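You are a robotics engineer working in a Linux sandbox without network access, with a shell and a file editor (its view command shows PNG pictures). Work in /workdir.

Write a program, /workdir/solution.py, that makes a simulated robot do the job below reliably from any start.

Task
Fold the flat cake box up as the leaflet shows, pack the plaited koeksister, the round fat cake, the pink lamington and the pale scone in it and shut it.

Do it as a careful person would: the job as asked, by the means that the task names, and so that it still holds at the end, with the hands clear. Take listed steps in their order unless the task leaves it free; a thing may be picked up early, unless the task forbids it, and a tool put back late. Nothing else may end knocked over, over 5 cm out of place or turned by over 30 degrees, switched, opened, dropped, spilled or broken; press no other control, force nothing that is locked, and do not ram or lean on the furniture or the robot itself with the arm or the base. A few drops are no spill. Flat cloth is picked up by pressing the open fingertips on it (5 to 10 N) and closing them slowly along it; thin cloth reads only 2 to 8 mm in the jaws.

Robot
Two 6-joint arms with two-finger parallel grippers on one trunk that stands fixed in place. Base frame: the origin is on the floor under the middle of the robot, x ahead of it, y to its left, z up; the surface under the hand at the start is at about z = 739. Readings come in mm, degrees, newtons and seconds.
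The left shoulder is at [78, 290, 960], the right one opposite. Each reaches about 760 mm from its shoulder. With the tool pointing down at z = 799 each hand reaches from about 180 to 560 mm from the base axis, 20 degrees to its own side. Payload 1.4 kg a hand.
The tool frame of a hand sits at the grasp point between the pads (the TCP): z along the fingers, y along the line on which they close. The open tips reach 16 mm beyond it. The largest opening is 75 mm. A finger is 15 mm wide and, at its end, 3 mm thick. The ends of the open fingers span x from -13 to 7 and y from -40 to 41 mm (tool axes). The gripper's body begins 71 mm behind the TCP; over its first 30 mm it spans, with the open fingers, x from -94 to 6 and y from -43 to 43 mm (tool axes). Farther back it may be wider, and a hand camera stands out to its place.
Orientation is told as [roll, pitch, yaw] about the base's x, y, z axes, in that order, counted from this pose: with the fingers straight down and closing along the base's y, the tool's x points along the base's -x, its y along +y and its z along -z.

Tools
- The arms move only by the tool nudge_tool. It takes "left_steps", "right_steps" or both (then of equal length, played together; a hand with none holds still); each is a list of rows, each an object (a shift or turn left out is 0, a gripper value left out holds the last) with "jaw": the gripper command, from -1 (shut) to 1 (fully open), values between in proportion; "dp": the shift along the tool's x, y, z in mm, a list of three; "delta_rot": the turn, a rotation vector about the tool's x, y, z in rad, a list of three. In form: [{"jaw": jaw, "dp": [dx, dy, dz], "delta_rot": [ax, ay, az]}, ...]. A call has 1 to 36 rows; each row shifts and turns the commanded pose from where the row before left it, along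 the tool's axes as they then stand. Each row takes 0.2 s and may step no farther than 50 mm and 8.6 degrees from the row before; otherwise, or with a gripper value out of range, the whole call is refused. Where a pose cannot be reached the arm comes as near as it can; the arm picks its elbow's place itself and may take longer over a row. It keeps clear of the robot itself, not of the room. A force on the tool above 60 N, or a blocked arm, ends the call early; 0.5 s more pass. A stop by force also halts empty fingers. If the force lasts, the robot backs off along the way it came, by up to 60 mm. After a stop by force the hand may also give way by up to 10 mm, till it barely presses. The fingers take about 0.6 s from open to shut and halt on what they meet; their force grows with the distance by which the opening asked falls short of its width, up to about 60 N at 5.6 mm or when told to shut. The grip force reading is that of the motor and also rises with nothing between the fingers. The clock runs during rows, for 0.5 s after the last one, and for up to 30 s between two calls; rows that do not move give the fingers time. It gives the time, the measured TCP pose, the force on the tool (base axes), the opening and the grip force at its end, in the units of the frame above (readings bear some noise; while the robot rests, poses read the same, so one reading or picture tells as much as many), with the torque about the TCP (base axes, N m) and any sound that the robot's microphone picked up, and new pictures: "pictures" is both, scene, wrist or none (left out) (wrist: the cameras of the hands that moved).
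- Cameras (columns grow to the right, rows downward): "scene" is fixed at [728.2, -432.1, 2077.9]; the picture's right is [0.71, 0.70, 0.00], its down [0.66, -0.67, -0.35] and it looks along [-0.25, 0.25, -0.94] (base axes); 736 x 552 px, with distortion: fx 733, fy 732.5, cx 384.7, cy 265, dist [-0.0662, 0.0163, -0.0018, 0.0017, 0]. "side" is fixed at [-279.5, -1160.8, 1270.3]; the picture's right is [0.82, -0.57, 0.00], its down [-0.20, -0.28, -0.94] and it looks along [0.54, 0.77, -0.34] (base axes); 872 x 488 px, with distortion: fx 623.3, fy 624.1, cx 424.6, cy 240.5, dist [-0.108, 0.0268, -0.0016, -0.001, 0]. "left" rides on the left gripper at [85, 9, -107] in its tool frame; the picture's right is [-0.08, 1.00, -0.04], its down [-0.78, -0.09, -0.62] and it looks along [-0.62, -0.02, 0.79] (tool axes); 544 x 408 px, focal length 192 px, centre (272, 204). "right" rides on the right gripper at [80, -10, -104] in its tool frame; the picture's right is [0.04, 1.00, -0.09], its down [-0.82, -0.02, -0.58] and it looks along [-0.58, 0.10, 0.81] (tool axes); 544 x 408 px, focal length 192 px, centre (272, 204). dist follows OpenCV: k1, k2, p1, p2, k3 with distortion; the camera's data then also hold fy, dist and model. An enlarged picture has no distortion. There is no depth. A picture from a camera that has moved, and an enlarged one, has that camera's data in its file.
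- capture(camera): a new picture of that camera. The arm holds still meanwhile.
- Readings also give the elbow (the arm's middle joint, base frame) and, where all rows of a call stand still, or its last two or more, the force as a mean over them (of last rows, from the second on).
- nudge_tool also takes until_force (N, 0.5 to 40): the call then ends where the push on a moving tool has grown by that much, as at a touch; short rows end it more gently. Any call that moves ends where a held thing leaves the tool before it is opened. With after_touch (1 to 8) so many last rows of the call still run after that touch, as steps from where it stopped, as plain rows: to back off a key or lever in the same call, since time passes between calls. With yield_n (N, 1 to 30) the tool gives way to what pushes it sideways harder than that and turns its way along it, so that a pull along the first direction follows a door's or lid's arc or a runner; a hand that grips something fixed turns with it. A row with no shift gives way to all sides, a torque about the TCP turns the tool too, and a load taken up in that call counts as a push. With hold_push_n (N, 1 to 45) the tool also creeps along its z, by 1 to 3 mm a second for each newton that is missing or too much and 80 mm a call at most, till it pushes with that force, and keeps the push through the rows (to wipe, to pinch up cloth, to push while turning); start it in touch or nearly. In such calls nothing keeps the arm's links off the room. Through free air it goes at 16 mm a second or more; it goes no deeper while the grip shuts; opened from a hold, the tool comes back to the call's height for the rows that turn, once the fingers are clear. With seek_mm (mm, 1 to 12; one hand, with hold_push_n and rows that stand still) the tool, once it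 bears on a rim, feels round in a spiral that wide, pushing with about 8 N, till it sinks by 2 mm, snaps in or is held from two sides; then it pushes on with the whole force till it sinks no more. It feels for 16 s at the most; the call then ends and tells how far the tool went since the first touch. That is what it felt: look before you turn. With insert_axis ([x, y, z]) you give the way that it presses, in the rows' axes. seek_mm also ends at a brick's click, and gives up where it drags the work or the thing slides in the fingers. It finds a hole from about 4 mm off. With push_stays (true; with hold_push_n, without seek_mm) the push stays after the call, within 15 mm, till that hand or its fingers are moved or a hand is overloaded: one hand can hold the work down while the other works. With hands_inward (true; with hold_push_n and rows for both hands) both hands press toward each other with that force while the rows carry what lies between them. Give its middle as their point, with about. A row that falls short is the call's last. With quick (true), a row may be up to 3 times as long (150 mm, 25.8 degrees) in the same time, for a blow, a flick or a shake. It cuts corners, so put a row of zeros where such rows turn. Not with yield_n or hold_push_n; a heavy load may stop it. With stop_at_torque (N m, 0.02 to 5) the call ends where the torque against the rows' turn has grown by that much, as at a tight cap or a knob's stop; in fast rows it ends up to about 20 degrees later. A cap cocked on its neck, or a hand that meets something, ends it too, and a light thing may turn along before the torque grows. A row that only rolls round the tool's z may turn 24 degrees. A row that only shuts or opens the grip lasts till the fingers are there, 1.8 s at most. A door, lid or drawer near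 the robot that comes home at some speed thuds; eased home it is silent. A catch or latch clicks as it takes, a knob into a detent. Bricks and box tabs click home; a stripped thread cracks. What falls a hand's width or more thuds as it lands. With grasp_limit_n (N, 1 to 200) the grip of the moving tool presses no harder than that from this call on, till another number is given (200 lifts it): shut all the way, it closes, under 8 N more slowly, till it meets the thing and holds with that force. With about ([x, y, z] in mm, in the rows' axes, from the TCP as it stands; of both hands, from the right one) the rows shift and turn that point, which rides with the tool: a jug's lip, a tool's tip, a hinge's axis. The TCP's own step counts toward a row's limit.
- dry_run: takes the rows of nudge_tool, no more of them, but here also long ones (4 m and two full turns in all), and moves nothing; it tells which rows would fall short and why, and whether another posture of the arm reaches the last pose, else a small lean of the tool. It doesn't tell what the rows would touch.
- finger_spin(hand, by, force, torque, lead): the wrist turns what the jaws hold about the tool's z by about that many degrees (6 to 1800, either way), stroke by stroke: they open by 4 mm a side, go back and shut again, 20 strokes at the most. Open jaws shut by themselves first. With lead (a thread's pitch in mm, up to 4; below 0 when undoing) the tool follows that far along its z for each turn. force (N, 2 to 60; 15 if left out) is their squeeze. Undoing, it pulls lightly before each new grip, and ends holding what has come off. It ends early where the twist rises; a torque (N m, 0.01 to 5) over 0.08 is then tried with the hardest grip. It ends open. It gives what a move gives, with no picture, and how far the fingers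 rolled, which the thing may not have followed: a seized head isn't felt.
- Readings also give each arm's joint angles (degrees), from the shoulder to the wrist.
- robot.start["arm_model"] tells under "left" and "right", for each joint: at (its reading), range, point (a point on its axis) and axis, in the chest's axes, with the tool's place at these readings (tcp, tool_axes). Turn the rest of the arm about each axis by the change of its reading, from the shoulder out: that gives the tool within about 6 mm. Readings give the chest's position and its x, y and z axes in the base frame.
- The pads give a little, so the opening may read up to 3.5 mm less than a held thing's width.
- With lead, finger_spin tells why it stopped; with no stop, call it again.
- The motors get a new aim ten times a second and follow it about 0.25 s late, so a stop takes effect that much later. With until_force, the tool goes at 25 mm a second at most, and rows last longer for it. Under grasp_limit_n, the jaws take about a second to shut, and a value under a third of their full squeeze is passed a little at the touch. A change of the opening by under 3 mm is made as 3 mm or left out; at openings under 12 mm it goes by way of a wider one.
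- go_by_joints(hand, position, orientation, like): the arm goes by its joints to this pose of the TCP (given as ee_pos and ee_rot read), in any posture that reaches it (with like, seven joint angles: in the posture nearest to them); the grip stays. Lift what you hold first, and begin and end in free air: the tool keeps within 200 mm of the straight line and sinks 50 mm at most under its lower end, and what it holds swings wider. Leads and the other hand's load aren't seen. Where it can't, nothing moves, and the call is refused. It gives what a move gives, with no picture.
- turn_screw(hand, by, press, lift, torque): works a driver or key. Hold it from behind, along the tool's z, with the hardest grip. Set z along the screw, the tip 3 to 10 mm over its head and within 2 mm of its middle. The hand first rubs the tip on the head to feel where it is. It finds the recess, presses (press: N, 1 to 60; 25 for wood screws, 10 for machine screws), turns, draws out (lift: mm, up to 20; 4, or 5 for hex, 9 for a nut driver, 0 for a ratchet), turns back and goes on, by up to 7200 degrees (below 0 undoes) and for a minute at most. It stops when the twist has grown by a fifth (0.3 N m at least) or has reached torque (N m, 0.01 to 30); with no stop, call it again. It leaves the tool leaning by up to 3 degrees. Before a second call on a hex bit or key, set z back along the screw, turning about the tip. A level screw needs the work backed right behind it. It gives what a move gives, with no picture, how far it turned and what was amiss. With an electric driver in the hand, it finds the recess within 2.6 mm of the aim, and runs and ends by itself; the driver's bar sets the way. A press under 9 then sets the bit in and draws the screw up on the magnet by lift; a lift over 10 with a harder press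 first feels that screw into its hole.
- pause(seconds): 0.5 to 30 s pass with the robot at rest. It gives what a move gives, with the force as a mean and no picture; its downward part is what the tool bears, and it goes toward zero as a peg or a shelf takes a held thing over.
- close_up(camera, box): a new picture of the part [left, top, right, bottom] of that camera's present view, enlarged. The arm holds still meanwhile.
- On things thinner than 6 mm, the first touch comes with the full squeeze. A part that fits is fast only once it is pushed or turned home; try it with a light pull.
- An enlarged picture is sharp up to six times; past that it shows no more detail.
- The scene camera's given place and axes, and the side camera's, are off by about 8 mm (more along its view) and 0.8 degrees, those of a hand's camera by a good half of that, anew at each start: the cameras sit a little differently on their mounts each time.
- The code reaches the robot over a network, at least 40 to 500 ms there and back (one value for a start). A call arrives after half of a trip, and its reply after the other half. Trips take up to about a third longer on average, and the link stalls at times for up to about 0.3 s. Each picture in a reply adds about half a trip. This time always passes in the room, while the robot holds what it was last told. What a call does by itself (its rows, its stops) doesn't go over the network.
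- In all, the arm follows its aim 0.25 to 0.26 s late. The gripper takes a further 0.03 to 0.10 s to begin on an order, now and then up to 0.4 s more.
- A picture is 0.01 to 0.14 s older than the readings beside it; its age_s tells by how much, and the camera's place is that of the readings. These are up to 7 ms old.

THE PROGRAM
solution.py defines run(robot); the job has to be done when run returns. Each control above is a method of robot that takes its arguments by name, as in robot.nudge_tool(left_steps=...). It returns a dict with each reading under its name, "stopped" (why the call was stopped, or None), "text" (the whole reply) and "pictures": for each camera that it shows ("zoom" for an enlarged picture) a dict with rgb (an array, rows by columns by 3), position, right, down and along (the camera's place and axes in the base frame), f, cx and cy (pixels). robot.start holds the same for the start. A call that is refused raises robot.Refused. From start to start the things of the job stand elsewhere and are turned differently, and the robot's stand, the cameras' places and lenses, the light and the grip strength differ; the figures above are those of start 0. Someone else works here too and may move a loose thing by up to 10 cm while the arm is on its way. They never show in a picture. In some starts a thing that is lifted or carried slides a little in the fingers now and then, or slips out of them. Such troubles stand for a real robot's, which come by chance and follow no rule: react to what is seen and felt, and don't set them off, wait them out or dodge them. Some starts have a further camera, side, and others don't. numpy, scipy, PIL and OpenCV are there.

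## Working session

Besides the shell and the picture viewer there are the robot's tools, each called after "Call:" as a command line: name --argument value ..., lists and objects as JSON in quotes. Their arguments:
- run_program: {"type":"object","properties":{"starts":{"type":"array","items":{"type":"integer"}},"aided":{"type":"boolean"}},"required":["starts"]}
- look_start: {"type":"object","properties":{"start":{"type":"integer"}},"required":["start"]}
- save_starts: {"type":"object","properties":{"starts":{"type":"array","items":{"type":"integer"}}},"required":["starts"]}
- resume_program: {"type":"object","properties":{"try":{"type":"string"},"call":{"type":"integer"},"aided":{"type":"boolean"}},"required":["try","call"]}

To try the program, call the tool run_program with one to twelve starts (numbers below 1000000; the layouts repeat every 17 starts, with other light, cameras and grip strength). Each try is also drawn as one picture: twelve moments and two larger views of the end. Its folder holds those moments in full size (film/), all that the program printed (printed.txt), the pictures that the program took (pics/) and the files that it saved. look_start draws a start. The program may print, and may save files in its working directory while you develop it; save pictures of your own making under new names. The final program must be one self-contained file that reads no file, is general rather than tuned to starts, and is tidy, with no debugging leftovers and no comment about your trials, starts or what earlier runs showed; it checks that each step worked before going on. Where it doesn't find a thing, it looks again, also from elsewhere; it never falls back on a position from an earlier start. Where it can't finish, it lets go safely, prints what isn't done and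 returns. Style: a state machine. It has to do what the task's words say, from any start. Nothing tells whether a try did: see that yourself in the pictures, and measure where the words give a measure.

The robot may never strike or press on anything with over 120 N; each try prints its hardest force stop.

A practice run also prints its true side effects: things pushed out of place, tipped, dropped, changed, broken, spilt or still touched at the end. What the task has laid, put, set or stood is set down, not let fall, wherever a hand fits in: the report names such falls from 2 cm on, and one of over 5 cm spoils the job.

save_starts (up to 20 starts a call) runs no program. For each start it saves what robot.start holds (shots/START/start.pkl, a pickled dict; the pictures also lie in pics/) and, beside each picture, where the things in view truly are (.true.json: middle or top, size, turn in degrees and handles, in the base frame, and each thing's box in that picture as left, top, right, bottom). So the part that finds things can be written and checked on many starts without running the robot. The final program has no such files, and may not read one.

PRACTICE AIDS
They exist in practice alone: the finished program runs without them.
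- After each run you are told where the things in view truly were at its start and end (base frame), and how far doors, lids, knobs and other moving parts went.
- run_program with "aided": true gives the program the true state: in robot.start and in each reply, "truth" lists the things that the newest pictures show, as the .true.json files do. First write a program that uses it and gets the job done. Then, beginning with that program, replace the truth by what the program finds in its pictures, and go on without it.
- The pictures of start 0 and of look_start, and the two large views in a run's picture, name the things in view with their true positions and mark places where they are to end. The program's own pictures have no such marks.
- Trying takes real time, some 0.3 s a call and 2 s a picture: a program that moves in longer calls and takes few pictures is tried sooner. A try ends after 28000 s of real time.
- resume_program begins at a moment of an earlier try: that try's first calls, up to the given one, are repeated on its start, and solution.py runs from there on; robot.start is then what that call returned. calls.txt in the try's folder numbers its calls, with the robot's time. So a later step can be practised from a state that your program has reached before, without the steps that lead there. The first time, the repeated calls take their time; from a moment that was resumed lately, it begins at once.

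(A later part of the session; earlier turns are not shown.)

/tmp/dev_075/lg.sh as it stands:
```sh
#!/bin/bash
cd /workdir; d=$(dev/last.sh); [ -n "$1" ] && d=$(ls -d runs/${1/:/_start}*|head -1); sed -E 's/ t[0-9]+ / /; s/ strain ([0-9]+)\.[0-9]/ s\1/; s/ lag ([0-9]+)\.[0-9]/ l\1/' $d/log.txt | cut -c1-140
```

```bash
cd /workdir; cat dev/k6_cakes.py
```

```text
# ---------------------------------------------------------------- the cakes

# Length, width and height; the lamington may also stand on a narrow face.
CAKE_SIZES = {"round cake": ((48, 48, 26), (54, 54, 29)), "koeksister": ((86, 30, 21),),
              "lamington": ((48, 42, 27), (44, 39, 26), (41, 27, 46), (46, 27, 41))}
# Widths at several heights, both as shares of the whole; the round cakes are the fat cake, a dome, and the scone, a drum.
CAKE_PROFILES = {"round cake": (((0, 0.85), (0.3, 1), (0.6, 0.95), (0.85, 0.7), (1, 0.3)), ((0, 0.95), (0.1, 1), (0.85, 0.97), (1, 0.8))),
                 "lamington": (((0, 1), (0.9, 1), (1, 0.9)),), "koeksister": (((0, 0.7), (0.5, 1), (1, 0.7)),)}
CAKE_SQUARENESS = {"round cake": 2, "lamington": 9, "koeksister": 2.6}
# The seats leave room along the walls for the lid's wings and flap.
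CAKE_SEATS = (("round cake", (35, -38, 0)), ("round cake", (-35, -38, 0)), ("lamington", (37, 25, 0)), ("koeksister", (-30, 21, -45)))
PAD = np.array([-4.0, 0.0, 8.0])
SOFT_GRIP = 1.3
# The more a hand is rolled, the higher up one of its fingers holds a cake.
SURE_ROLL, FULL_ROLL = 6, 12


class Cake(namedtuple("Cake", "kind pose size")):
    """A cake's frame lies under its middle, with x along its length."""

    @property
    def width(self):
        """What it may measure between the jaws."""
        return self.size[0] - 1 if self.kind == "lamington" else max(self.size[1], 51 * (self.kind == "round cake"))

    @property
    def standing(self):
        return self.size[2] > self.size[1]

    def surface(self, profile=0):
        around = np.array([heading(angle)[:2] for angle in range(0, 360, 15)])
        around = around / np.linalg.norm(around, CAKE_SQUARENESS[self.kind], axis=1, keepdims=True) / 2
        rings = [lifted(around * width, z) for z, width in CAKE_PROFILES[self.kind][profile]]
        return apply(self.pose, np.concatenate(rings) * self.size)

    def silhouette(self, view, profile):
        """Points along the edge that the cake shows in a picture."""
        surface = self.surface(profile)
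        rim = surface[cv2.convexHull(view.project(surface).astype(np.float32), returnPoints=False).ravel()]
        return np.concatenate([np.linspace(a, b, int(np.linalg.norm(a - b) / 3) + 1, False) for a, b in zip(rim, np.roll(rim, 1, 0))])

    def block(self):
        return Block(shifted(self.pose, self.size[2] / 2 * Z), np.multiply(self.size, (0.44, 0.44, 0.5) if self.kind == "round cake" else 0.5))


def hull(points):
    return cv2.convexHull(points[:, :2].astype(np.float32))[:, 0]


def cake_colour(rgb, palette, pink, among, count):
    """From 0 to 1, by how much each pixel is pinker, or else redder, than card; so many among the given pixels show cake."""
    red, blue = np.moveaxis(rgb[..., ::2] + 6 - (rgb[..., 1:2] + 6) * np.exp(palette.card), -1, 0)
    excess = (red + 0.6 * pink * blue) * (pink == (chroma(rgb)[..., 1] > palette.card[1] + 0.15))
    full = max([4.0, 0.12 * np.median(rgb[rgb[..., 1] > 0, 1]), *np.sort(excess[among])[-count:][:1]])
    return np.clip((excess / full - 0.15) / 0.35, 0, 1).astype(np.float32)


def find_cakes(view, kinds, corner, around, blocks):
    """Those of the cakes that show on the table around the given points, beside the blocks."""
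    floor, eye = corner[2, 3] + CARD, view.pose[:3, 3]
    plan = Plan(view, floor + 14, around.min(0) - 100, around.max(0) + 100, 1.5)
    free = (plan.shown & over_table(corner, plan.points)).astype(np.uint8)
    for block in blocks:
        corners = cast(apply(block.pose, list(itertools.product((-1, 1), repeat=3)) * (block.half + 1)), eye, floor + 14)
        cv2.fillPoly(free, [cv2.convexHull(((corners - plan.points[0, 0]) / plan.cell)[:, 1::-1].round().astype(np.int32))], 0)

    def match(kind, outline, angles):
        shown = colours[kind == "lamington"]
        return plan.match(shown * free, (1 - shown) * free, [hull(outline)], angles, (30, 7))[::-1]

    def refit(cake):
        """How well a cake's outline fits as it would show from the eye, the cake where it fits best, and that outline."""
        outline = cast(cake.surface(), eye, floor + 14) - cake.pose[:3, 3]
        score, where = match(cake.kind, outline, [0])
        return score, cake._replace(pose=pose(cake.pose[:3, :3], (*where[:2, 3], floor))), hull(1.06 * outline + where[:3, 3])

    cakes, kinds = [], list(kinds)
    angles = {kind: range(0, 180, 180 if kind == "round cake" else 5) for kind in kinds}
    while kinds:
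        colours = [cake_colour(plan.rgb, view.palette, pink, free > 0, 400) for pink in (False, True)]
        _, where, kind = max(((*match(kind, Cake(kind, pose(), CAKE_SIZES[kind][0]).surface(), angles[kind]), kind)
                              for kind in set(kinds)), key=lambda found: found[0])
        score, cake, outline = max((refit(Cake(kind, pose(turn(Z, angle), (*where[:2, 3], floor)), size))
                                    for size in CAKE_SIZES[kind] for angle in angles[kind]), key=lambda found: found[0])
        log('  ',kind[0],np.r_[cake.pose[:2,3],cake.size[2]].round().astype(int),score*10)
        if score < 0.42:
            break
        kinds.remove(kind)
        free[within(outline, plan.points.reshape(-1, 3)).reshape(free.shape)] = 0
        cakes.append(cake)
    return cakes


def cake_shift(view, cake, blocks):
    """How far from its supposed place a cake shows, as far as the blocks don't hide it, or None where it isn't close by.

    The scone's pale sides have the colour of card, so on the tray that colour may tell the outline better."""
    rims = [cake.silhouette(view, profile) for profile in range(len(CAKE_PROFILES[cake.kind]))]
    middle = cake.block().pose[:3, 3]
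    near = cv2.fillPoly(np.zeros(view.rgb.shape[:2], np.uint8), [view.project(1.5 * rims[0] - middle / 2).astype(np.int32)], 1) > 0
    rgb = cv2.GaussianBlur(view.rgb, (0, 0), 1.0)
    colours = [cake_colour(rgb, view.palette, cake.kind == "lamington", near, near.sum() // 7)]
    colours += [np.maximum(colours[0], view.palette.is_card(chroma(rgb)))] * (cake.kind == "round cake")
    shown = [np.array([block_gap(beads(view.pose[:3, 3], point, 0, 3)[:-4], blocks) > 4 for point in rim]) for rim in rims]
    if shown[0].mean() < 0.5:
        return np.zeros(3)

    def contrast(shift, k):
        inner, outer = (view.project(middle + shift + np.multiply.outer(scales, rims[k][shown[k]] - middle))
                        for scales in ((0.6, 0.8, 0.92), (1.08, 1.2)))
        return max(view.sample(inner, colour).mean() - view.sample(outer, colour).mean() for colour in colours) + 0.05 * k

    score, *best = max((contrast((x, y, 0), k), x, y, 0)
                       for x, y in itertools.product(range(-18, 19, 2), repeat=2) for k in range(len(rims)))
    log('  shift',best,score*10)
    return np.array(best) if score > 0.35 and np.linalg.norm(best) < 15 else None


def tray_seats(tray, z):
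    """Places along the tray on which the left hand may lay a cake, the nearest first."""
    ways = sorted((apply(tray, along * X) - ARM_FOOT["left"] for along in range(-100, 101, 40)), key=np.linalg.norm)
    return [pose(turn(Z, bearing(way) + angle), (*(ARM_FOOT["left"] + way)[:2], z + TRAY_FLOOR))
            for way, angle in itertools.product(ways, (90, 20, -20))]


class Packer:
    """The moves that pack cakes."""

    def __init__(self, rig, room):
        self.rig, self.room = rig, room
        self.missed = []

    def worth(self, arm, steps, without=()):
        """How well the arm can take these steps, its fingers keeping clear of cakes and walls too; below 0 it can't."""
        ease = self.room.ease(arm, steps, without)
        if ease < 0:
            return -np.inf
        fingers = hand_balls(steps[0].opening, arm.mount)[:2 * len(FINGER_BALLS)]
        room = block_gap(np.c_[apply(steps[0].pose, fingers[:, :3]), fingers[:, 3]], self.room.blocks(("tray", "bottom", *without)))
        return 10 + min(ease, 10) + 2 * min(room, 5)

    @staticmethod
    def aloft(arm, hold):
        """Where the arm lifts a cake to from a hold, high enough to pass over the box's walls."""
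        return Step(shifted(hold.pose, 70 * Z + 12 * unit((ARM_FOOT[arm.side] - hold.pose[:3, 3]) * (1, 1, 0))))

    def holds(self, arm, cake, most_roll, spare, pitches=(5, 15, 25, 34), without=()):
        """For each pitch and roll of the hand, the worth of its best hold on a cake, and that hold."""
        along, home = bearing(cake.pose[:, 0]), bearing(ARM_FOOT[arm.side] - cake.pose[:3, 3])
        backs = {"round cake": home + np.arange(-60, 61, 20), "koeksister": along + np.array([0, 180]),
                 "lamington": along + np.arange(90, 450, 180 if cake.standing else 90)}[cake.kind]
        best = {}
        for pitch, roll, back in itertools.product(pitches, range(-most_roll, most_roll + 1, 6), backs):
            opening = min(FULL_OPENING, cake.width + spare + abs(roll) / 4)
            T = placed(attitude(back, pitch, roll), cake.pose[:3, 3] + 0.45 * cake.size[2] * Z, PAD)
            raised = max(0, cake.pose[2, 3] + 1.5 - apply(T, tip_corners(opening))[:, 2].min())
            step = above(Step(T, opening), raised)
            stretch = max(0, 56 - arm.joints(step)[0][2])
            worth = (self.worth(arm, [step, above(step, 50), self.aloft(arm, step)], without)
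                     - abs(roll) / 4 - abs(pitch - 20) / 10 - stretch / 3 - raised / 4)
            if stretch < 14 and worth > best.get((pitch, roll), (0, None))[0]:
                best[pitch, roll] = (worth, step)
        return best

    def gets_at(self, arm, cake):
        """Whether the arm could take a cake if it lay alone, with some reach to spare."""
        farther = shifted(cake.pose, 12 * heading(bearing(cake.pose[:3, 3] - ARM_FOOT[arm.side])))
        return bool(self.holds(arm, cake._replace(pose=farther), SURE_ROLL, 20, without=range(len(CAKE_SEATS))))

    def plan(self, arm, cake, seat, most_roll):
        """The holds in which the arm takes a cake and sets it down on a seat, or None. A standing cake is tipped over on the way."""
        surface = cake._replace(pose=seat).surface()
        if block_gap(np.c_[surface, np.full(len(surface), 25 * cake.standing)], self.room.blocks(("tray", *PANELS))) < -5:
            return None
        takes = self.holds(arm, cake, most_roll, 20)
        puts = takes and self.holds(arm, cake._replace(pose=seat), FULL_ROLL, *((20, (-28, -16)) if cake.standing else (9,)))
        pairs = [(takes[a][0] + puts[b][0] - tilt / 2, takes[a][1], above(puts[b][1], cake.size[0] / 3 * sind(tilt) + 3 * cake.standing))
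                 for a, b in itertools.product(takes, puts)
                 for tilt in [np.hypot(*np.subtract(a, b) - (65 * cake.standing, 0))] if tilt < 23]
        log('plan',cake.kind,len(takes),len(puts),max([p[0] for p in pairs],default=0.0))
        return max(pairs, key=lambda pair: pair[0])[1:] if pairs else None

    def carry(self, arm, cake, take, put):
        """Look at a cake again from just above it, take it softly, and set it down; if that fails, put it back.

        Where the hand's camera keeps missing a cake that the scene camera keeps showing at one place, the latter counts.
        The lift begins slowly, so that fingertips which have stuck on the tray have time to close in."""
        self.room.go(arm, above(take, 45), rest=1, grasp_limit_n=FULL_GRIP)
        shift = cake_shift(self.rig.look(arm.side), cake, self.room.blocks(("tray", "bottom")))
        if shift is not None:
            take = Step(shifted(take.pose, 0.6 * shift), take.opening)
        elif sum(gap(cake.pose, place)[0] < 5 for place in self.missed) < 2:
            self.missed.append(cake.pose)
            raise Trouble("the %s isn't where it was" % cake.kind)
        self.rig.move(arm, [above(take, 25), take], 12)
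        self.grip_softly(arm, cake, take)
        try:
            self.rig.move(arm, [above(take, z) for z in (1, 2, 3, 4, 5, 7, 12, 50)] + [self.aloft(arm, take)], 10, 0)
            self.bring(arm, cake, put)
        except Trouble:
            if not arm.opening:
                self.check_hold(arm, cake)
                self.rig.move(arm, [self.aloft(arm, min(take, put, key=lambda hold: gap(arm.pose, hold.pose)[0]))], 10)
                self.bring(arm, cake, take)
            raise

    @staticmethod
    def check_hold(arm, cake):
        if arm.width < cake.width / 2:
            raise Trouble("the %s isn't in the fingers" % cake.kind)

    def grip_softly(self, arm, cake, take):
        """Shut the jaws on a cake with a force that doesn't dent it; where they barely hold it, shut them anew.

        They start with a jerk, so they always start well clear of it. A hand that leans sinks as they shut."""
        sink = abs(take.pose[2, 1]) * (take.opening - cake.width - 3) / 2
        for again in (False, True):
            if again:
                self.rig.move(arm, [take], rest=3)
            self.rig.move(arm, [above(take, -share * sink) for share in np.linspace(0, 1, 8)], 12, 0, 8, grasp_limit_n=SOFT_GRIP)
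            if arm.grip > 0.6 * SOFT_GRIP:
                break
        self.check_hold(arm, cake)

    def bring(self, arm, cake, hold):
        """Take a lifted cake to a place, and set it down there."""
        self.check_hold(arm, cake)
        self.room.go(arm, self.aloft(arm, hold), 24, [above(hold, 52), above(hold, 44)])
        self.check_hold(arm, cake)
        self.rig.move(arm, [above(hold, 12), hold], 10, 0)
        self.rig.move(arm, [hold] * 4 + [above(hold, 50), self.aloft(arm, hold)], 12, min(FULL_OPENING, arm.width + 13))

    def shift_tray(self, arm, to, lift):
        """Take the tray by its rim, lift that a little so that the hand doesn't bear on it, and slide the tray to a pose."""
        tray, grips = self.room.fixtures["tray"], []
        for point, normal in zip(*outline_samples(rectangle(2 * tray.half[:2] - 12), 38)):
            for back, pitch, roll, opening in itertools.product((90, -90), (0, 15, 30), (-20, -10, 0, 10, 20), (24, 44)):
                T = placed(attitude(bearing(normal) + back, pitch, roll), (*point, TRAY_FLOOR + pitch / 12))
                ends = [Step(end @ T, opening) for end in (tray.pose, to)]
                lever = cross(apply(tray.pose, T[:3, 3]) - tray.pose[:3, 3], unit(to[:3, 3] - tray.pose[:3, 3]))[2]
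                worth = self.worth(arm, ends + [above(step, 45) for step in ends])
                grips.append((worth - abs(lever) / 12 - pitch / 8 + opening * (0.15 - abs(roll) / 100), T, ends[0]))
        worth, T, take = max(grips, key=lambda grip: grip[0])
        log('tray',worth,take.pose[:3,3],take.pose[:3,2]*10,'by',np.array(gap(tray.pose,to)))
        if worth < -10:
            raise OutOfReach("the %s hand can't get at the tray" % arm.side)
        self.room.go(arm, above(take, 45), grasp_limit_n=FULL_GRIP)
        self.rig.move(arm, [take, take._replace(force=-1.5 * Z)], 12)
        self.rig.move(arm, [], opening=0, rest=5, grasp_limit_n=30)
        if arm.width < 1.5:
            raise Trouble("the tray's rim isn't in the fingers")
        shares = np.r_[0, np.linspace(0, 1, 2 + int(max(np.divide(gap(tray.pose, to), (18, 6))))), 1]
        self.rig.guide(arm, [above(Step(blend(tray.pose, to, share) @ T, 0), lift) for share in shares], 55)
        self.rig.move(arm, [above(Step(arm.pose), take.pose[2, 3] - arm.pose[2, 3])], 3, 0)
        self.rig.move(arm, [Step(arm.pose)] * 3 + [above(Step(arm.pose), 45)], 12, 24)
        self.room.fixtures["tray"] = tray._replace(pose=to)
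```

```bash
cd /workdir; cat dev/ls.sh; cat /tmp/g.py; cat /tmp/g3.py; cat runs/087_start238/printed.txt | tail -80
```

```text
#!/bin/bash
# short log: fold changes only; ls.sh run [from-mark]
/workdir/dev/lg.sh $1 | awk -v m="$2" 'm==""||$2==m{f=1} f' | awk '/^#/{for(i=2;i<=NF;i++) if($i~/^(nS|fS|[nf][FB]E|F|T|I|nW|fW|Fl|B|L)-?[0-9]+$/||$i~/TILT/||$i~/STOP/||$i~/click/) printf "%s ",$i; else if($i~/^\|/) p=$i" "$(i+1); next} /^stance/{printf "[%s] ",($3~/^[a-z]/?$4:$3); next} /^see/{if(NF>3||substr($2,2)<0.4) printf "<%s> ",substr($0,5); next} /^pin/{next} /^==/{print p,$1,$2,$3;p="";next} {print}'
exec(open('/workdir/dev/grips.py').read().replace("__name__=='__main__'","0"))
for run in sys.argv[1:]:
  for d in sorted(glob.glob(f'/workdir/runs/{run}_start*')):
    if not os.path.exists(d+'/rec.pkl'): continue
    R=pickle.load(open(d+'/rec.pkl','rb'));W=world(d,R);print(d[14:])
    for i,r in enumerate(R):
        if r['kw'].get('grasp_limit_n',9)<=3:
            h=min(SIDES,key=lambda h:r['arms'][h]['width']);a=r['arms'][h]
            k,p=min(((k,apply(inv(a['pose'])@W,r['truth'][k]['centre'])-PAD) for k in CK),key=lambda x:np.linalg.norm(x[1]))
            dz=(W@np.r_[r['truth'][k]['centre'],1])[:3]-apply(a['pose'],PAD);f=unit(a['pose'][:3,0]*(1,1,0))
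            last=not any(x['kw'].get('grasp_limit_n',9)<=3 for x in R[i+1:i+3])
            g=lambda x:f"{x['arms'][h]['width']:.1f}/{float(re.search(h+'_grasp_force: (.*)',x['text'])[1]):.1f}" if h+'_grasp_force' in x['text'] else ''
            print(f"  #{r['n']} {k.split()[1][:3]} {np.array(r['truth'][k]['size']).round()} {dz@f:+.0f},{dz[2]:+.0f}",g(R[i-1]),'>',*[g(x) for x in R[i:i+(4 if last else 1)]])
exec(open('/workdir/dev/grips.py').read().replace("__name__=='__main__'","0"))
from collections import defaultdict
S=defaultdict(list)
for run in sys.argv[1:]:
  for d in sorted(glob.glob(f'/workdir/runs/{run}_start*')):
    if not os.path.exists(d+'/rec.pkl'): continue
    R=pickle.load(open(d+'/rec.pkl','rb'));W=world(d,R)
    for i,r in enumerate(R):
        if r['kw'].get('grasp_limit_n',9)<=3 and not any(x['kw'].get('grasp_limit_n',9)<=3 for x in R[i+1:i+3]):
            h=min(SIDES,key=lambda h:r['arms'][h]['width']);a=r['arms'][h]
            k,p=min(((k,apply(inv(a['pose'])@W,r['truth'][k]['centre'])-PAD) for k in CK),key=lambda x:np.linalg.norm(x[1]))
            dz=(W@np.r_[r['truth'][k]['centre'],1])[:3]-apply(a['pose'],PAD)
            w=[x['arms'][h]['width'] for x in R[i:i+4]];roll=abs(np.degrees(np.arcsin(a['pose'][2,1])))
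            lost=[j for j,x in enumerate(R[i:i+4]) if 'left the tool' in x['text']]
            dy=wrap(4*(r['truth'][k]['yaw']-bearing(a['pose'][:,1])))/4
            S[k].append((round(roll),f"{roll:.0f}:{dz[2]:+.0f}"+(f"[LOST {d[14:17]}:{d[23:]} call{lost} {re.findall('row (.)',R[i+lost[0]]['text'])[:1] if lost else ''} dy{dy:.0f}]" if lost or min(w)<15 else '')))
for k,v in S.items(): print(k,*[s for _,s in sorted(v)])
Trouble in folding the lid's wings: the right hand can't get at the near wing
The box is folded, packed and shut.
```

```bash
cd /workdir; cat dev/k7_job.py
```

```text
# ---------------------------------------------------------------- the job

FOLDING_PLACE, PACKING_PLACE = (412.0, -240.0, 0.0), (402.0, -135.0, -2.0)
# Where a hand can't get at a crease, the box is slid to these changes of its place in turn.
PLACE_CHANGES = ((0, 0, 0), (12, 0, 3), (-14, 0, 0), (25, -35, 0), (-10, 35, -3))
# For each state: how many turns it may take, and what isn't done if the job ends there.
STATES = {"look_over": (4, "finding the box, the tray and the leaflet"), "learn_right": (5, "sighting the right arm"),
          "learn_left": (5, "sighting the left arm"), "fold_sides": (32, "standing the sides up"),
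          "fold_ears": (18, "turning the ears in"), "fold_front": (32, "locking the front wall"),
          "fold_wings": (26, "folding the lid's wings"), "raise_back": (14, "folding the flap and raising the back wall"),
          "pack": (20, "packing the cakes"), "put_tray_back": (8, "putting the tray back"), "shut": (7, "shutting the lid"),
          "check_lid": (10, "seating the lid")}


class Job:
    """The state machine. Each state is a method that does one step, checks it, and gives the next state."""

    def __init__(self, robot):
        self.rig = Rig(robot)
        self.left, self.right = self.rig.left, self.rig.right
        self.box = Box(shifted(slid(FOLDING_PLACE), TABLE_Z * Z))
        self.folds = self.box.folds
        self.room = Room(self.rig, self.box)
        self.hands, self.packer = Hands(self.rig, self.room, self.box), Packer(self.rig, self.room)
        self.corner = self.tray_home = None
        self.places, self.presses, self.slides, self.misses, self.carried = {}, Counter(), 0, 0, 0

    def work(self):
        """Go through the states; after trouble, let go, look again and take the same state anew."""
        state, turns, troubles, undone = self.look_over, Counter(), 0, []
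        while state:
            turns[state] += 1
            if turns[state] <= STATES[state.__name__][0] and troubles < 5:
                state, troubles = self.take_turn(state, troubles)
            elif state == self.put_tray_back:
                state, troubles, undone = self.shut, 1, [state.__name__]
            else:
                state, undone = None, undone + list(STATES)[list(STATES).index(state.__name__):]
        with contextlib.suppress(Trouble):
            self.let_go()
            self.stand_aside(self.box.points())
        print("Not done: " + "; ".join(STATES[name][1] for name in undone) if undone else "The box is folded, packed and shut.")

    def take_turn(self, state, troubles):
        """Gives the next state, and how many turns in a row have ended in trouble."""
        try:
            if troubles:
                self.let_go()
                if self.left.sightings:
                    self.see_box()
            following = state()
        except Trouble as trouble:
            print("Trouble in %s: %s" % (STATES[state.__name__][1], trouble))
            log('TROUBLE',trouble)
            self.misses += isinstance(trouble, OutOfReach)
            return state, troubles + 1
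        if following != state:
            self.misses = 0
        return following, 0

    def let_go(self):
        for arm in (self.left, self.right):
            self.room.let_go(arm)
            self.rig.settle(arm)

    # ---- looking

    def stand_aside(self, points, arms=None):
        for arm in arms or (self.right, self.left):
            step = self.room.lookout(arm, points)
            if np.abs(arm.aim_at(step) - arm.aim).max() > 8:
                self.room.go(arm, step, grasp_limit_n=FULL_GRIP)

    def see_blank(self):
        """Find the flat blank anew; tells whether it lies as it was thought to."""
        self.stand_aside(self.box.points())
        view = self.rig.look("scene", self.box.points(110))
        camera = fit_camera_to_blank(view, inv(search_blank(view, self.box.pose[2, 3])[0]) @ view.pose, level=True)
        if camera is None:
            raise Trouble("the flat box isn't to be seen")
        before, self.box.pose = self.box.pose, view.pose @ inv(camera)
        log('blank',self.box.pose[:3,3],bearing(self.box.pose[:,0]))
        return np.less(gap(before, self.box.pose), (1.5, 0.5)).all()

    def see_box(self, arms=None):
        """See where the box is and how it is folded; where it isn't found, or not all of it, look again."""
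        arms, margin = arms or (self.right, self.left), 40
        for _ in range(4):
            self.stand_aside(self.box.points(margin - 40), arms)
            views = [self.rig.look(name, self.box.points(margin)) for name in ("scene", *(arm.side for arm in arms))]
            before, found = self.box.points(), track(self.box, views)
            if found and margin == 40 and np.abs(self.box.points() - before).max() < 50:
                return
            margin = 40 if found else 200
        raise Trouble("the box isn't to be seen")

    def see_cakes(self):
        """Find the tray and the cakes anew; where the scene camera misses a cake, the hands' cameras look too."""
        z, fixtures = self.box.pose[2, 3], self.room.fixtures
        around = np.concatenate([apply(fixtures["tray"].pose, lifted(outline_samples(rectangle(TRAY_SIZE + more), 50)[0], 20))
                                 for more in (-90, 0, 200)] + [apply(self.box.pose, lifted(outline_samples(rectangle(140), 30)[0], 20))])
        self.stand_aside(around)
        cakes, kinds = [], [kind for kind, _ in CAKE_SEATS]
        for name in ("scene", *SIDES):
            view = self.rig.look(name, around + 60 * unit(around - around.mean(0)))
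            if name == "scene":
                fixtures["tray"] = find_tray(view, self.corner, fixtures["tray"])
            blocks = self.room.blocks(("bottom", "tray", "wall", *range(len(CAKE_SEATS)))) + [cake.block() for cake in cakes]
            for cake in find_cakes(view, kinds, self.corner, around, blocks):
                cakes.append(cake)
                kinds.remove(cake.kind)
            if not kinds:
                break
        else:
            raise Trouble("the %s isn't to be seen" % kinds[0])
        for k, cake in enumerate(cakes):
            on_tray = (np.abs(apply(inv(fixtures["tray"].pose), cake.pose[:3, 3])) < fixtures["tray"].half).all()
            cake.pose[2, 3] = z + (TRAY_FLOOR if on_tray else CARD)
            fixtures[k] = cake.block()
        return cakes

    # ---- states

    def look_over(self):
        self.stand_aside(np.array(list(itertools.product(range(270, 700, 70), range(-560, 400, 80), [TABLE_Z]))))
        scene, whole = self.rig.cameras["scene"], self.rig.look("scene")
        self.box.pose = search_blank(whole, TABLE_Z)[0]
        view = self.rig.look("scene", self.box.points(45))
        camera = fit_camera_to_blank(view, inv(self.box.pose) @ view.pose)
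        if camera is None:
            raise Trouble("the flat box isn't to be seen")
        seen = view.pose @ inv(camera)
        self.box.pose = pose(turn(Z, bearing(seen[:, 0])), (*seen[:2, 3], (2 * TABLE_Z + seen[2, 3]) / 3))
        whole.pose = scene.pose = self.box.pose @ camera
        whole.palette = scene.palette = Palette.of_blank(view, camera)
        self.corner, self.room.fixtures = find_fixtures(whole, self.box.pose[2, 3])
        return self.learn_right

    def learn(self, arm, count):
        """Have an arm see the blank from so many places; what it saw while the blank was moved doesn't count."""
        kept = list(arm.sightings)
        survey(self.room, arm, np.r_[FOLDING_PLACE[:2], self.box.pose[2, 3]], count - len(kept))
        if not self.see_blank():
            arm.sightings = kept
            fit_arm(arm)
        return len(arm.sightings) >= 0.7 * count

    def learn_right(self):
        return self.learn_left if self.learn(self.right, 12) else self.learn_right

    def learn_left(self):
        return self.fold_sides if self.learn(self.left, 10) else self.learn_left

    def put_in_place(self, liked):
        """Slide the box to a place near the liked one, if it has a wall to be held by or is hard to get at; tells whether it was slid."""
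        walls = [name for name in WALLS if self.folds[name] > 53]
        wanted = tuple(np.add(liked, PLACE_CHANGES[self.misses % len(PLACE_CHANGES)]))
        cramped = self.misses and wanted not in self.places
        if wanted not in self.places:
            pried = (-137, 0) if liked == FOLDING_PLACE else (-124.5, -220)
            self.places = {wanted: Place(self.box, self.room.fixtures, self.corner,
                                         np.r_[apply(self.right.foot, (*wanted[:2], TABLE_Z))[:2], wanted[2]], pried)}
        place = self.places[wanted]
        astray = not place.suits(self.box.pose) if walls else place.overhangs(self.box.pose)
        self.slides = self.slides + 1 if (cramped or astray) and self.slides < 2 else 0
        if not self.slides:
            return False
        log('place',place.pose[:3,3],bearing(place.pose[:,0]))
        if walls:
            first_that_works(walls + ["front"] * bool(self.folds["lid"] > 25), lambda name: self.hands.slide(self.right, name, place.pose))
        else:
            self.hands.drag(self.right, place.pose)
        self.see_box()
        return True

    def stand_up(self, names, presses):
        """Take the panel that is furthest on one step toward standing upright; tells whether all stand.

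        A panel that seems only just upright must have been pressed over so many times."""
        def step(name):
            if self.folds[name] < 53:
                self.hands.pry(self.right, name)
            else:
                self.hands.flatten(self.right, name, 170, 6)
                self.presses[name] += 1

        names = [name for name in names if self.folds[name] < (90 if self.presses[name] >= presses else 97)]
        if names:
            first_that_works(sorted(names, key=lambda name: -round(self.folds[name] / 10)), step)
            self.see_box()
        return not names

    def fold_sides(self):
        done = not self.put_in_place(FOLDING_PLACE) and self.stand_up(WALLS, 1)
        return self.fold_ears if done else self.fold_sides

    def fold_ears(self):
        ears = [name for name in EARS if self.folds[name] < 83]
        if not ears:
            return self.fold_front
        if not self.put_in_place(FOLDING_PLACE):
            self.hands.swing_ear(self.right, ears[0], 158, 6)
            self.see_box()
        return self.fold_ears

    def fold_front(self):
        self.box.locked = self.rig.clicks > 0 and self.folds["front"] > 80 and self.folds["top"] + self.folds["inner"] > 165
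        if self.box.locked:
            return self.fold_wings
        if self.put_in_place(FOLDING_PLACE if self.folds["front"] < 42 else PACKING_PLACE):
            return self.fold_front
        if self.folds["front"] < 8 and self.hands.slope("top") < 24:
            self.hands.pry(self.right, "top", 88)
        elif self.folds["front"] < 8 and self.hands.slope("top") < 62:
            self.hands.crease_inner(self.right)
        elif self.folds["front"] < 42:
            self.hands.pry(self.right, "front")
        else:
            self.hands.roll_in(self.left, self.right, lambda: self.see_box([self.right]))
        self.see_box()
        return self.fold_front

    def fold_wings(self):
        done = not self.put_in_place(PACKING_PLACE) and self.stand_up(WINGS, 2)
        return self.raise_back if done else self.fold_wings

    def raise_back(self):
        if self.folds["back"] > 18:
            return self.pack
        if self.put_in_place(PACKING_PLACE):
            return self.raise_back
        if self.folds["flap"] < 38:
            self.hands.pry(self.right, "flap", 100)
        else:
            out = self.hands.pin(self.left, (-10, 20), itertools.product((150, 180), (20, 28, 36)))
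            self.hands.raise_lid(self.right)
            self.rig.move(self.left, out, 15)
        self.see_box()
        return self.raise_back

    def is_seated(self, cake, seat):
        """Whether a cake lies on a seat; unless several were already put right, also out of the way of the wings and the flap."""
        x, y, _ = apply(inv(self.box.pose), cake.surface()).T
        return gap(cake.pose, seat)[0] < 20 and not cake.standing and (np.abs(x).max() < 73 and y.max() < 65 or self.carried > 6)

    def pack(self):
        """Carry one cake to a free seat. A round cake on the near seat goes on to the far one while that is free."""
        if self.put_in_place(PACKING_PLACE):
            return self.pack
        loose = dict(enumerate(self.see_cakes()))
        tray, seats = self.room.fixtures["tray"].pose, []
        for kind, place in CAKE_SEATS:
            seat = self.box.pose @ shifted(slid(place), CARD * Z)
            on_it = [k for k, cake in loose.items() if cake.kind == kind and self.is_seated(cake, seat)]
            if not on_it:
                seats.append((kind, seat))
            elif kind not in dict(seats):
                del loose[on_it[0]]
        strays = [k for k, cake in loose.items() if (np.abs(apply(inv(self.box.pose), cake.pose[:3, 3])) < EAR_Y).all()]
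        moves = [(k, seat) for (kind, seat), k in itertools.product(seats, loose) if loose[k].kind == kind and not loose[k].standing]
        moves += [(k, seat) for k in loose if loose[k].standing for seat in tray_seats(tray, self.box.pose[2, 3])]
        if moves:
            self.room.go(self.right, self.room.lookout(self.right, self.box.points(), LOOKOUT_BEARINGS["right"][:3]))
        for (k, seat), arm in itertools.product(sorted(moves, key=lambda move: move[0] not in strays), (self.left, self.right)):
            block = self.room.fixtures.pop(k)
            holds = self.packer.plan(arm, loose[k], seat, FULL_ROLL if self.misses else SURE_ROLL)
            if holds:
                self.carried += 1
                self.packer.carry(arm, loose[k], *holds)
                self.see_box()
                return self.pack
            self.room.fixtures[k] = block
        if len(strays) == len(loose) and not (self.tray_home is None and any(cake.standing for cake in loose.values())):
            return self.put_tray_back
        if not any(self.packer.holds(self.left, loose[k]._replace(pose=seat), FULL_ROLL, 9) for k, seat in moves):
            raise OutOfReach("the left hand can't get at a free seat")
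        self.pull_tray([cake for k, cake in loose.items() if k not in strays])
        return self.pack

    def pull_tray(self, cakes):
        """Draw and turn the tray so that the left hand gets at all these cakes, or else at one; it stays on the table and hits nothing."""
        def leeway(T):
            rim = apply(T, lifted(outline_samples(rectangle(2 * tray.half[:2]), 20)[0], TRAY_RIM))
            return min(10, apply(inv(self.corner), rim)[:, 0].min() + 35,
                       block_gap(np.c_[rim, np.zeros(len(rim))], self.room.blocks(("tray", *range(len(CAKE_SEATS))))))

        tray = self.room.fixtures["tray"]
        self.tray_home = tray.pose if self.tray_home is None else self.tray_home
        changes = sorted(itertools.product(range(35, 220, 35), range(-75, 76, 25), range(-40, 41, 20)),
                         key=lambda change: np.abs(np.subtract(change, (70, 0, 0))) @ (1, 0.3, 2))
        goals = [shifted(tray.pose, distance * heading(bearing(ARM_FOOT["left"] - tray.pose[:3, 3]) + swing)) @ slid((0, 0, angle))
                 for distance, swing, angle in changes]
        goals = [goal for goal in goals if gap(goal, self.tray_home)[1] < 70
                 and min(leeway(blend(tray.pose, goal, share)) for share in (0.3, 0.6, 1)) >= leeway(tray.pose)]
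        for enough, goal in itertools.product((all, any), goals):
            if enough(self.packer.gets_at(self.left, cake._replace(pose=goal @ inv(tray.pose) @ cake.pose)) for cake in cakes):
                with contextlib.suppress(OutOfReach):
                    return self.packer.shift_tray(self.left, goal, 6)
        raise OutOfReach("no hand can get at a cake")

    def put_tray_back(self):
        tray = self.room.fixtures["tray"].pose
        if self.tray_home is not None:
            home = min((self.tray_home, self.tray_home @ slid((0, 0, 180))), key=lambda T: gap(T, tray)[1])
            if np.greater(gap(tray, home), (20, 10)).any():
                first_that_works((1, 0.5, 0.25), lambda share: self.packer.shift_tray(self.left, blend(tray, home, share), 12))
                self.see_cakes()
                return self.put_tray_back
        self.see_box()
        return self.shut

    def shut(self):
        if self.put_in_place(PACKING_PLACE):
            return self.shut
        hands, left, right = self.hands, self.left, self.right
        out = hands.pin_front(left)
        stance = hands.lower_lid(right)
        self.rig.move(left, out, 12)
        self.see_box([left])
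        stance.frame = hands.crease_frame("back")
        out = hands.tuck_flap(left, np.clip(stance.place(right, OUTER)[0], -2, 12))
        try:
            hands.roll_lid(right, stance, (74, 79, 82))
        finally:
            self.rig.guide(left, out, 60)
        hands.press_home(right, stance, 82)
        self.see_box()
        return self.check_lid

    def check_lid(self):
        """The lid springs open unless its wings and flap are inside the box."""
        slope = 180 - self.folds["back"] - self.folds["lid"]
        if slope > 18:
            return self.shut
        if slope > 3 or self.folds["back"] < 84:
            self.hands.press_again(self.right)
            self.see_box()
            return self.check_lid
        return None


def first_that_works(choices, step):
    """Take the step with the first of the choices that is within the hand's reach."""
    for choice in choices[:-1]:
        with contextlib.suppress(OutOfReach):
            return step(choice)
    return step(choices[-1])
```

```bash
cd /workdir; python3 /tmp/g.py 087 | sed -n '/236/,/239/p'; dev/ls.sh 087:238 | cut -c1-1500 | tail -70
```

```text
087_start236
  #533 fat [55. 55. 28.] -5,-2 75.1/0.1 > 51.3/1.8 51.3/1.5 51.3/2.1 51.3/1.8
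  #550 sco [47. 47. 25.] -4,+2 71.0/0.0 > 46.2/1.5 46.2/0.8 14.0/0.0 0.0/14.8
  #571 sco [47. 47. 25.] -4,+3 70.7/0.2 > 48.9/1.0 43.5/3.3 43.5/2.7 43.5/2.1
  #588 lam [46. 40. 27.] -6,+3 67.0/0.1 > 39.2/1.4 39.2/1.1 39.2/1.1 34.8/13.5
  #605 koe [84. 30. 20.] -6,-0 50.0/0.0 > 28.6/3.1 28.6/3.5 28.6/3.2 28.6/3.4
087_start237
  #479 fat [54. 54. 30.] -1,-2 74.9/0.0 > 47.9/3.1 47.9/3.6 47.5/2.5 47.5/2.6
  #496 sco [49. 49. 28.] -4,+2 70.6/0.1 > 45.9/1.3 45.9/1.4 45.9/1.5 45.9/2.2
  #513 lam [45. 39. 27.] -3,-4 69.0/0.0 > 44.6/1.7 44.6/2.2 16.2/0.0 0.0/32.7
  #534 koe [84. 30. 21.] -2,-3 50.2/0.1 > 28.4/1.8 28.4/1.6 28.4/1.9 28.4/2.4
087_start238
  #721 sco [49. 49. 26.] -3,+1 70.6/0.1 > 42.0/3.7 42.0/3.5 42.0/3.4 41.8/3.5
  #738 fat [57. 57. 30.] +0,+3 74.8/0.1 > 52.2/1.5 52.2/1.1 52.2/1.2 52.2/0.9
  #755 lam [49. 42. 29.] -0,+4 67.0/0.1 > 43.6/2.0 43.6/2.2 43.6/1.8 43.6/2.1
  #771 koe [92. 32. 21.] -3,-1 49.6/0.1 > 23.2/7.0 23.6/6.2 23.6/6.3 23.6/5.5
087_start239
[14.0] fS90 |413,-227 y-8 == fold_sides19 251
[14.0] fS105 fS138 fS161 fFE-78 fBE-78 fS162 fFE-79 fBE-79 fS97 fFE-45 fBE-45 |425,-225 y-8 == fold_sides20 262
place [ 432.3 -234.8  740. ] -8.0
[14.0] fS90 |414,-228 y-8 == fold_sides21 271
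[14.0] fS105 fS137 fS161 fFE-77 fBE-77 fS162 fFE-79 fBE-79 fS97 fFE-45 fBE-45 |423,-227 y-8 == fold_sides22 282
place [ 432.3 -234.8  740. ] -8.0
[14.0] fS90 |415,-227 y-8 == fold_sides23 291
[14.0] fS112 fS133 fS160 fFE-74 fBE-74 fS162 fFE-79 fBE-79 fS97 fFE-45 fBE-45 |422,-226 y-8 == fold_sides24 302
[14.0] nS128 nS130 nS73 |421,-228 y-8 == fold_sides25 312
[14.0] nS100 nS133 nS147 nFE-28 nBE-28 nS155 nFE-51 nBE-51 nS91 nFE-27 nBE-27 |424,-229 y-8 == fold_sides26 323
place [ 432.3 -234.8  740. ] -8.0
[14.0] nS90 |414,-228 y-8 == fold_sides27 332
[14.0] nS114 nS141 nS160 nFE-73 nBE-73 nS163 nFE-79 nBE-79 nS97 nFE-44 nBE-44 |416,-228 y-8 == fold_sides28 343
 == fold_sides 343
fS89 fBE-15 fBE37 fBE97 fBE153 fS88 fBE93 fBE90 |414,-228 y-9 == fold_ears1 360
nS90 nBE-15 nBE36 F-1 nBE97 TILT1 F-3 I1 nBE157 F-0 I0 nBE94 nBE93 |414,-228 y-9 == fold_ears2 377
nFE-37 nFE-15 nS88 nFE36 nFE97 TILT1 nFE156 nFE93 |411,-228 y-10 == fold_ears3 394
fFE-25 fS87 fFE4 fFE50 fFE104 fS88 fFE155 fFE93 fFE92 |414,-230 y-9 == fold_ears4 411
 == fold_ears 411
[2.9] T11 I38 T5 I39 nS89 nFE84 fFE87 T0 I18 |416,-238 y-8 == fold_front1 422
[0.5] T3 I64 fS92 fFE92 nBE92 fBE89 T0 I33 |419,-240 y-6 == fold_front2 432
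place [ 432.3 -234.8  740. ] -8.0
[14.0] TILT1 nS88 |415,-230 y-8 == fold_front3 441
[14.0] T6 I59 T0 I130 I81 I75 |424,-227 y-9 == fold_front4 453
place [ 432.3 -234.8  740. ] -8.0
[14.0] |415,-229 y-8 == fold_front5 462
[9.1] T3 I86 F39 T5 I91 F41 I93 fFE91 F14 T2 I75 |419,-233 y-8 == fold_front6 473
[9.3] I76 F55 T4 I83 nFE86 F27 T2 I75 |420,-237 y-8 == fold_front7 483
[13.9] F78 I70 nFE88 F42 I72 <q0.54 7s ERR:I=45(72) ERR:T=32(1)> |421,-233 y-9 == fold_front8 493
[10.4] F41 I75 I76 F92 T11 I37 nS87 nFE120 fFE121 F51 T1 I62 nFE92 fFE92 <q0.54 9s ERR:I=36(62) ERR:T=30(1)> |420,-233 y-10 == fold_front9 503
place [ 439.7 -147.7  740. ] -6.0
[9.5] nS86 <q0.52 8s ERR:I=29(62) ERR:T=34(1)> |423,-142 y-7 == fold_front10 512
[8.4] F52 F60 F70 F85 F86 F90 I68 T3 I86 T6 I107 T8 I127 nFE91 T21 I130 nS87 T22 T54 I124 nS88 fFE90 T55 T42 I119 nFE90 ridge 17.5 [44.  78.9 52.7] [-7.9 -5.6 -2.4]
T50 I112 F89 T67 I98 STOP:stopped T66 T85 I80 T72 I93 F90 T69 I111 T70 I110 T86 I93 nS89 STOP:stopped click, T85 I96 STOP:stopped T90 I90 T89 |413,-144 y-6 == fold_front11 573
 == fold_front 573
[14.0] fW44 fW41 fW20 |412,-142 y-8 == fold_wings1 584
[14.0] fW73 fW65 fW38 |411,-137 y-11 == fold_wings2 594
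[14.0] fW140 fW132 fW77 |417,-140 y-10 == fold_wings3 604
[14.0] fW100 fW131 fW166 fW98 |422,-142 y-10 == fold_wings4 615
[0.1] |424,-150 y-12 == fold_wings5 626
TROUBLE the right hand can't get at the near wing
 == fold_wings6 626
place [ 451.7 -147.8  740. ] -1.0
[14.0] |430,-139 y-1 == fold_wings7 640
[14.0] nW45 nW21 |429,-139 y-1 == fold_wings8 651
[14.0] nW93 nW130 nW71 |427,-141 y-2 == fold_wings9 661
[14.0] nW98 nW128 nW165 nW98 |427,-141 y-2 == fold_wings10 672
 == fold_wings 672
[12.5] Fl50 Fl44 Fl42 Fl20 |428,-134 y-2 == raise_back1 683
[12.5] Fl92 Fl94 Fl52 |429,-137 y-2 == raise_back2 693
[4.8] Fl67 Fl110 Fl65 B14 L9 Fl50 B40 L12 B67 Fl52 B38 L2 Fl57 B28 L-0 |429,-134 y-2 == raise_back3 713
 == raise_back 713
tray 9.0  r [568 231  26] 9.1  k [409  66  21] 8.1  l [536 154  27] 8.9  r [454 120  29] 8.8
plan round cake 12 5 53.4
 == pack1 730
tray 9.2  r [ 482 -180   26] 8.9  k [410  66  21] 8.0  l [537 154  27] 8.9  r [455 120  29] 8.8
plan round cake 12 11 54.7
 == pack2 747
tray 9.2  r [ 482 -180   26] 8.9  k [407  67  21] 8.0  l [537 154  27] 8.9  r [ 413 -174   29] 8.0
plan lamington 12 8 53.9
|429,-130 y-2 == pack3 764
tray 9.3  r [ 483 -178   26] 8.5  k [408  66  21] 8.2  l [ 484 -112   27] 9.6  r [ 414 -172   29] 7.9
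plan koeksister 12 15 57.5
<q0.52 7s ERR:nW=104(98)>  == pack4 780
tray 9.4  r [ 482 -178   26] 8.4  k [ 420 -114   21] 8.2  l [ 485 -112   27] 9.2  r [ 413 -172   29] 7.9
 == pack 783
<q0.51 4s ERR:nW=105(98)>  == put_tray_back 788
[14.0] [14.0] B31 B50 L3 B65 L6 B78 L7 B90 L15 L26 L36 L43 L51 L58 L65 <q0.54 5s ERR:nW=106(98) ERR:fW=90(98)> [14.0] L64 Fl66 L65 Fl76 Fl88 L66 Fl97 B89 L69 Fl99 B87 L75 L80 Fl100 L82 Fl97 nBE90 B88 Fl99 Fl94 B88 Fl93 L84 Fl92 L87 Fl91 L91 Fl88 L93 Fl86 <q0.57 7s ERR:Fl=54(86)> |424,-124 y-1 == shut 839
 == check_lid 839
 == end 841
```

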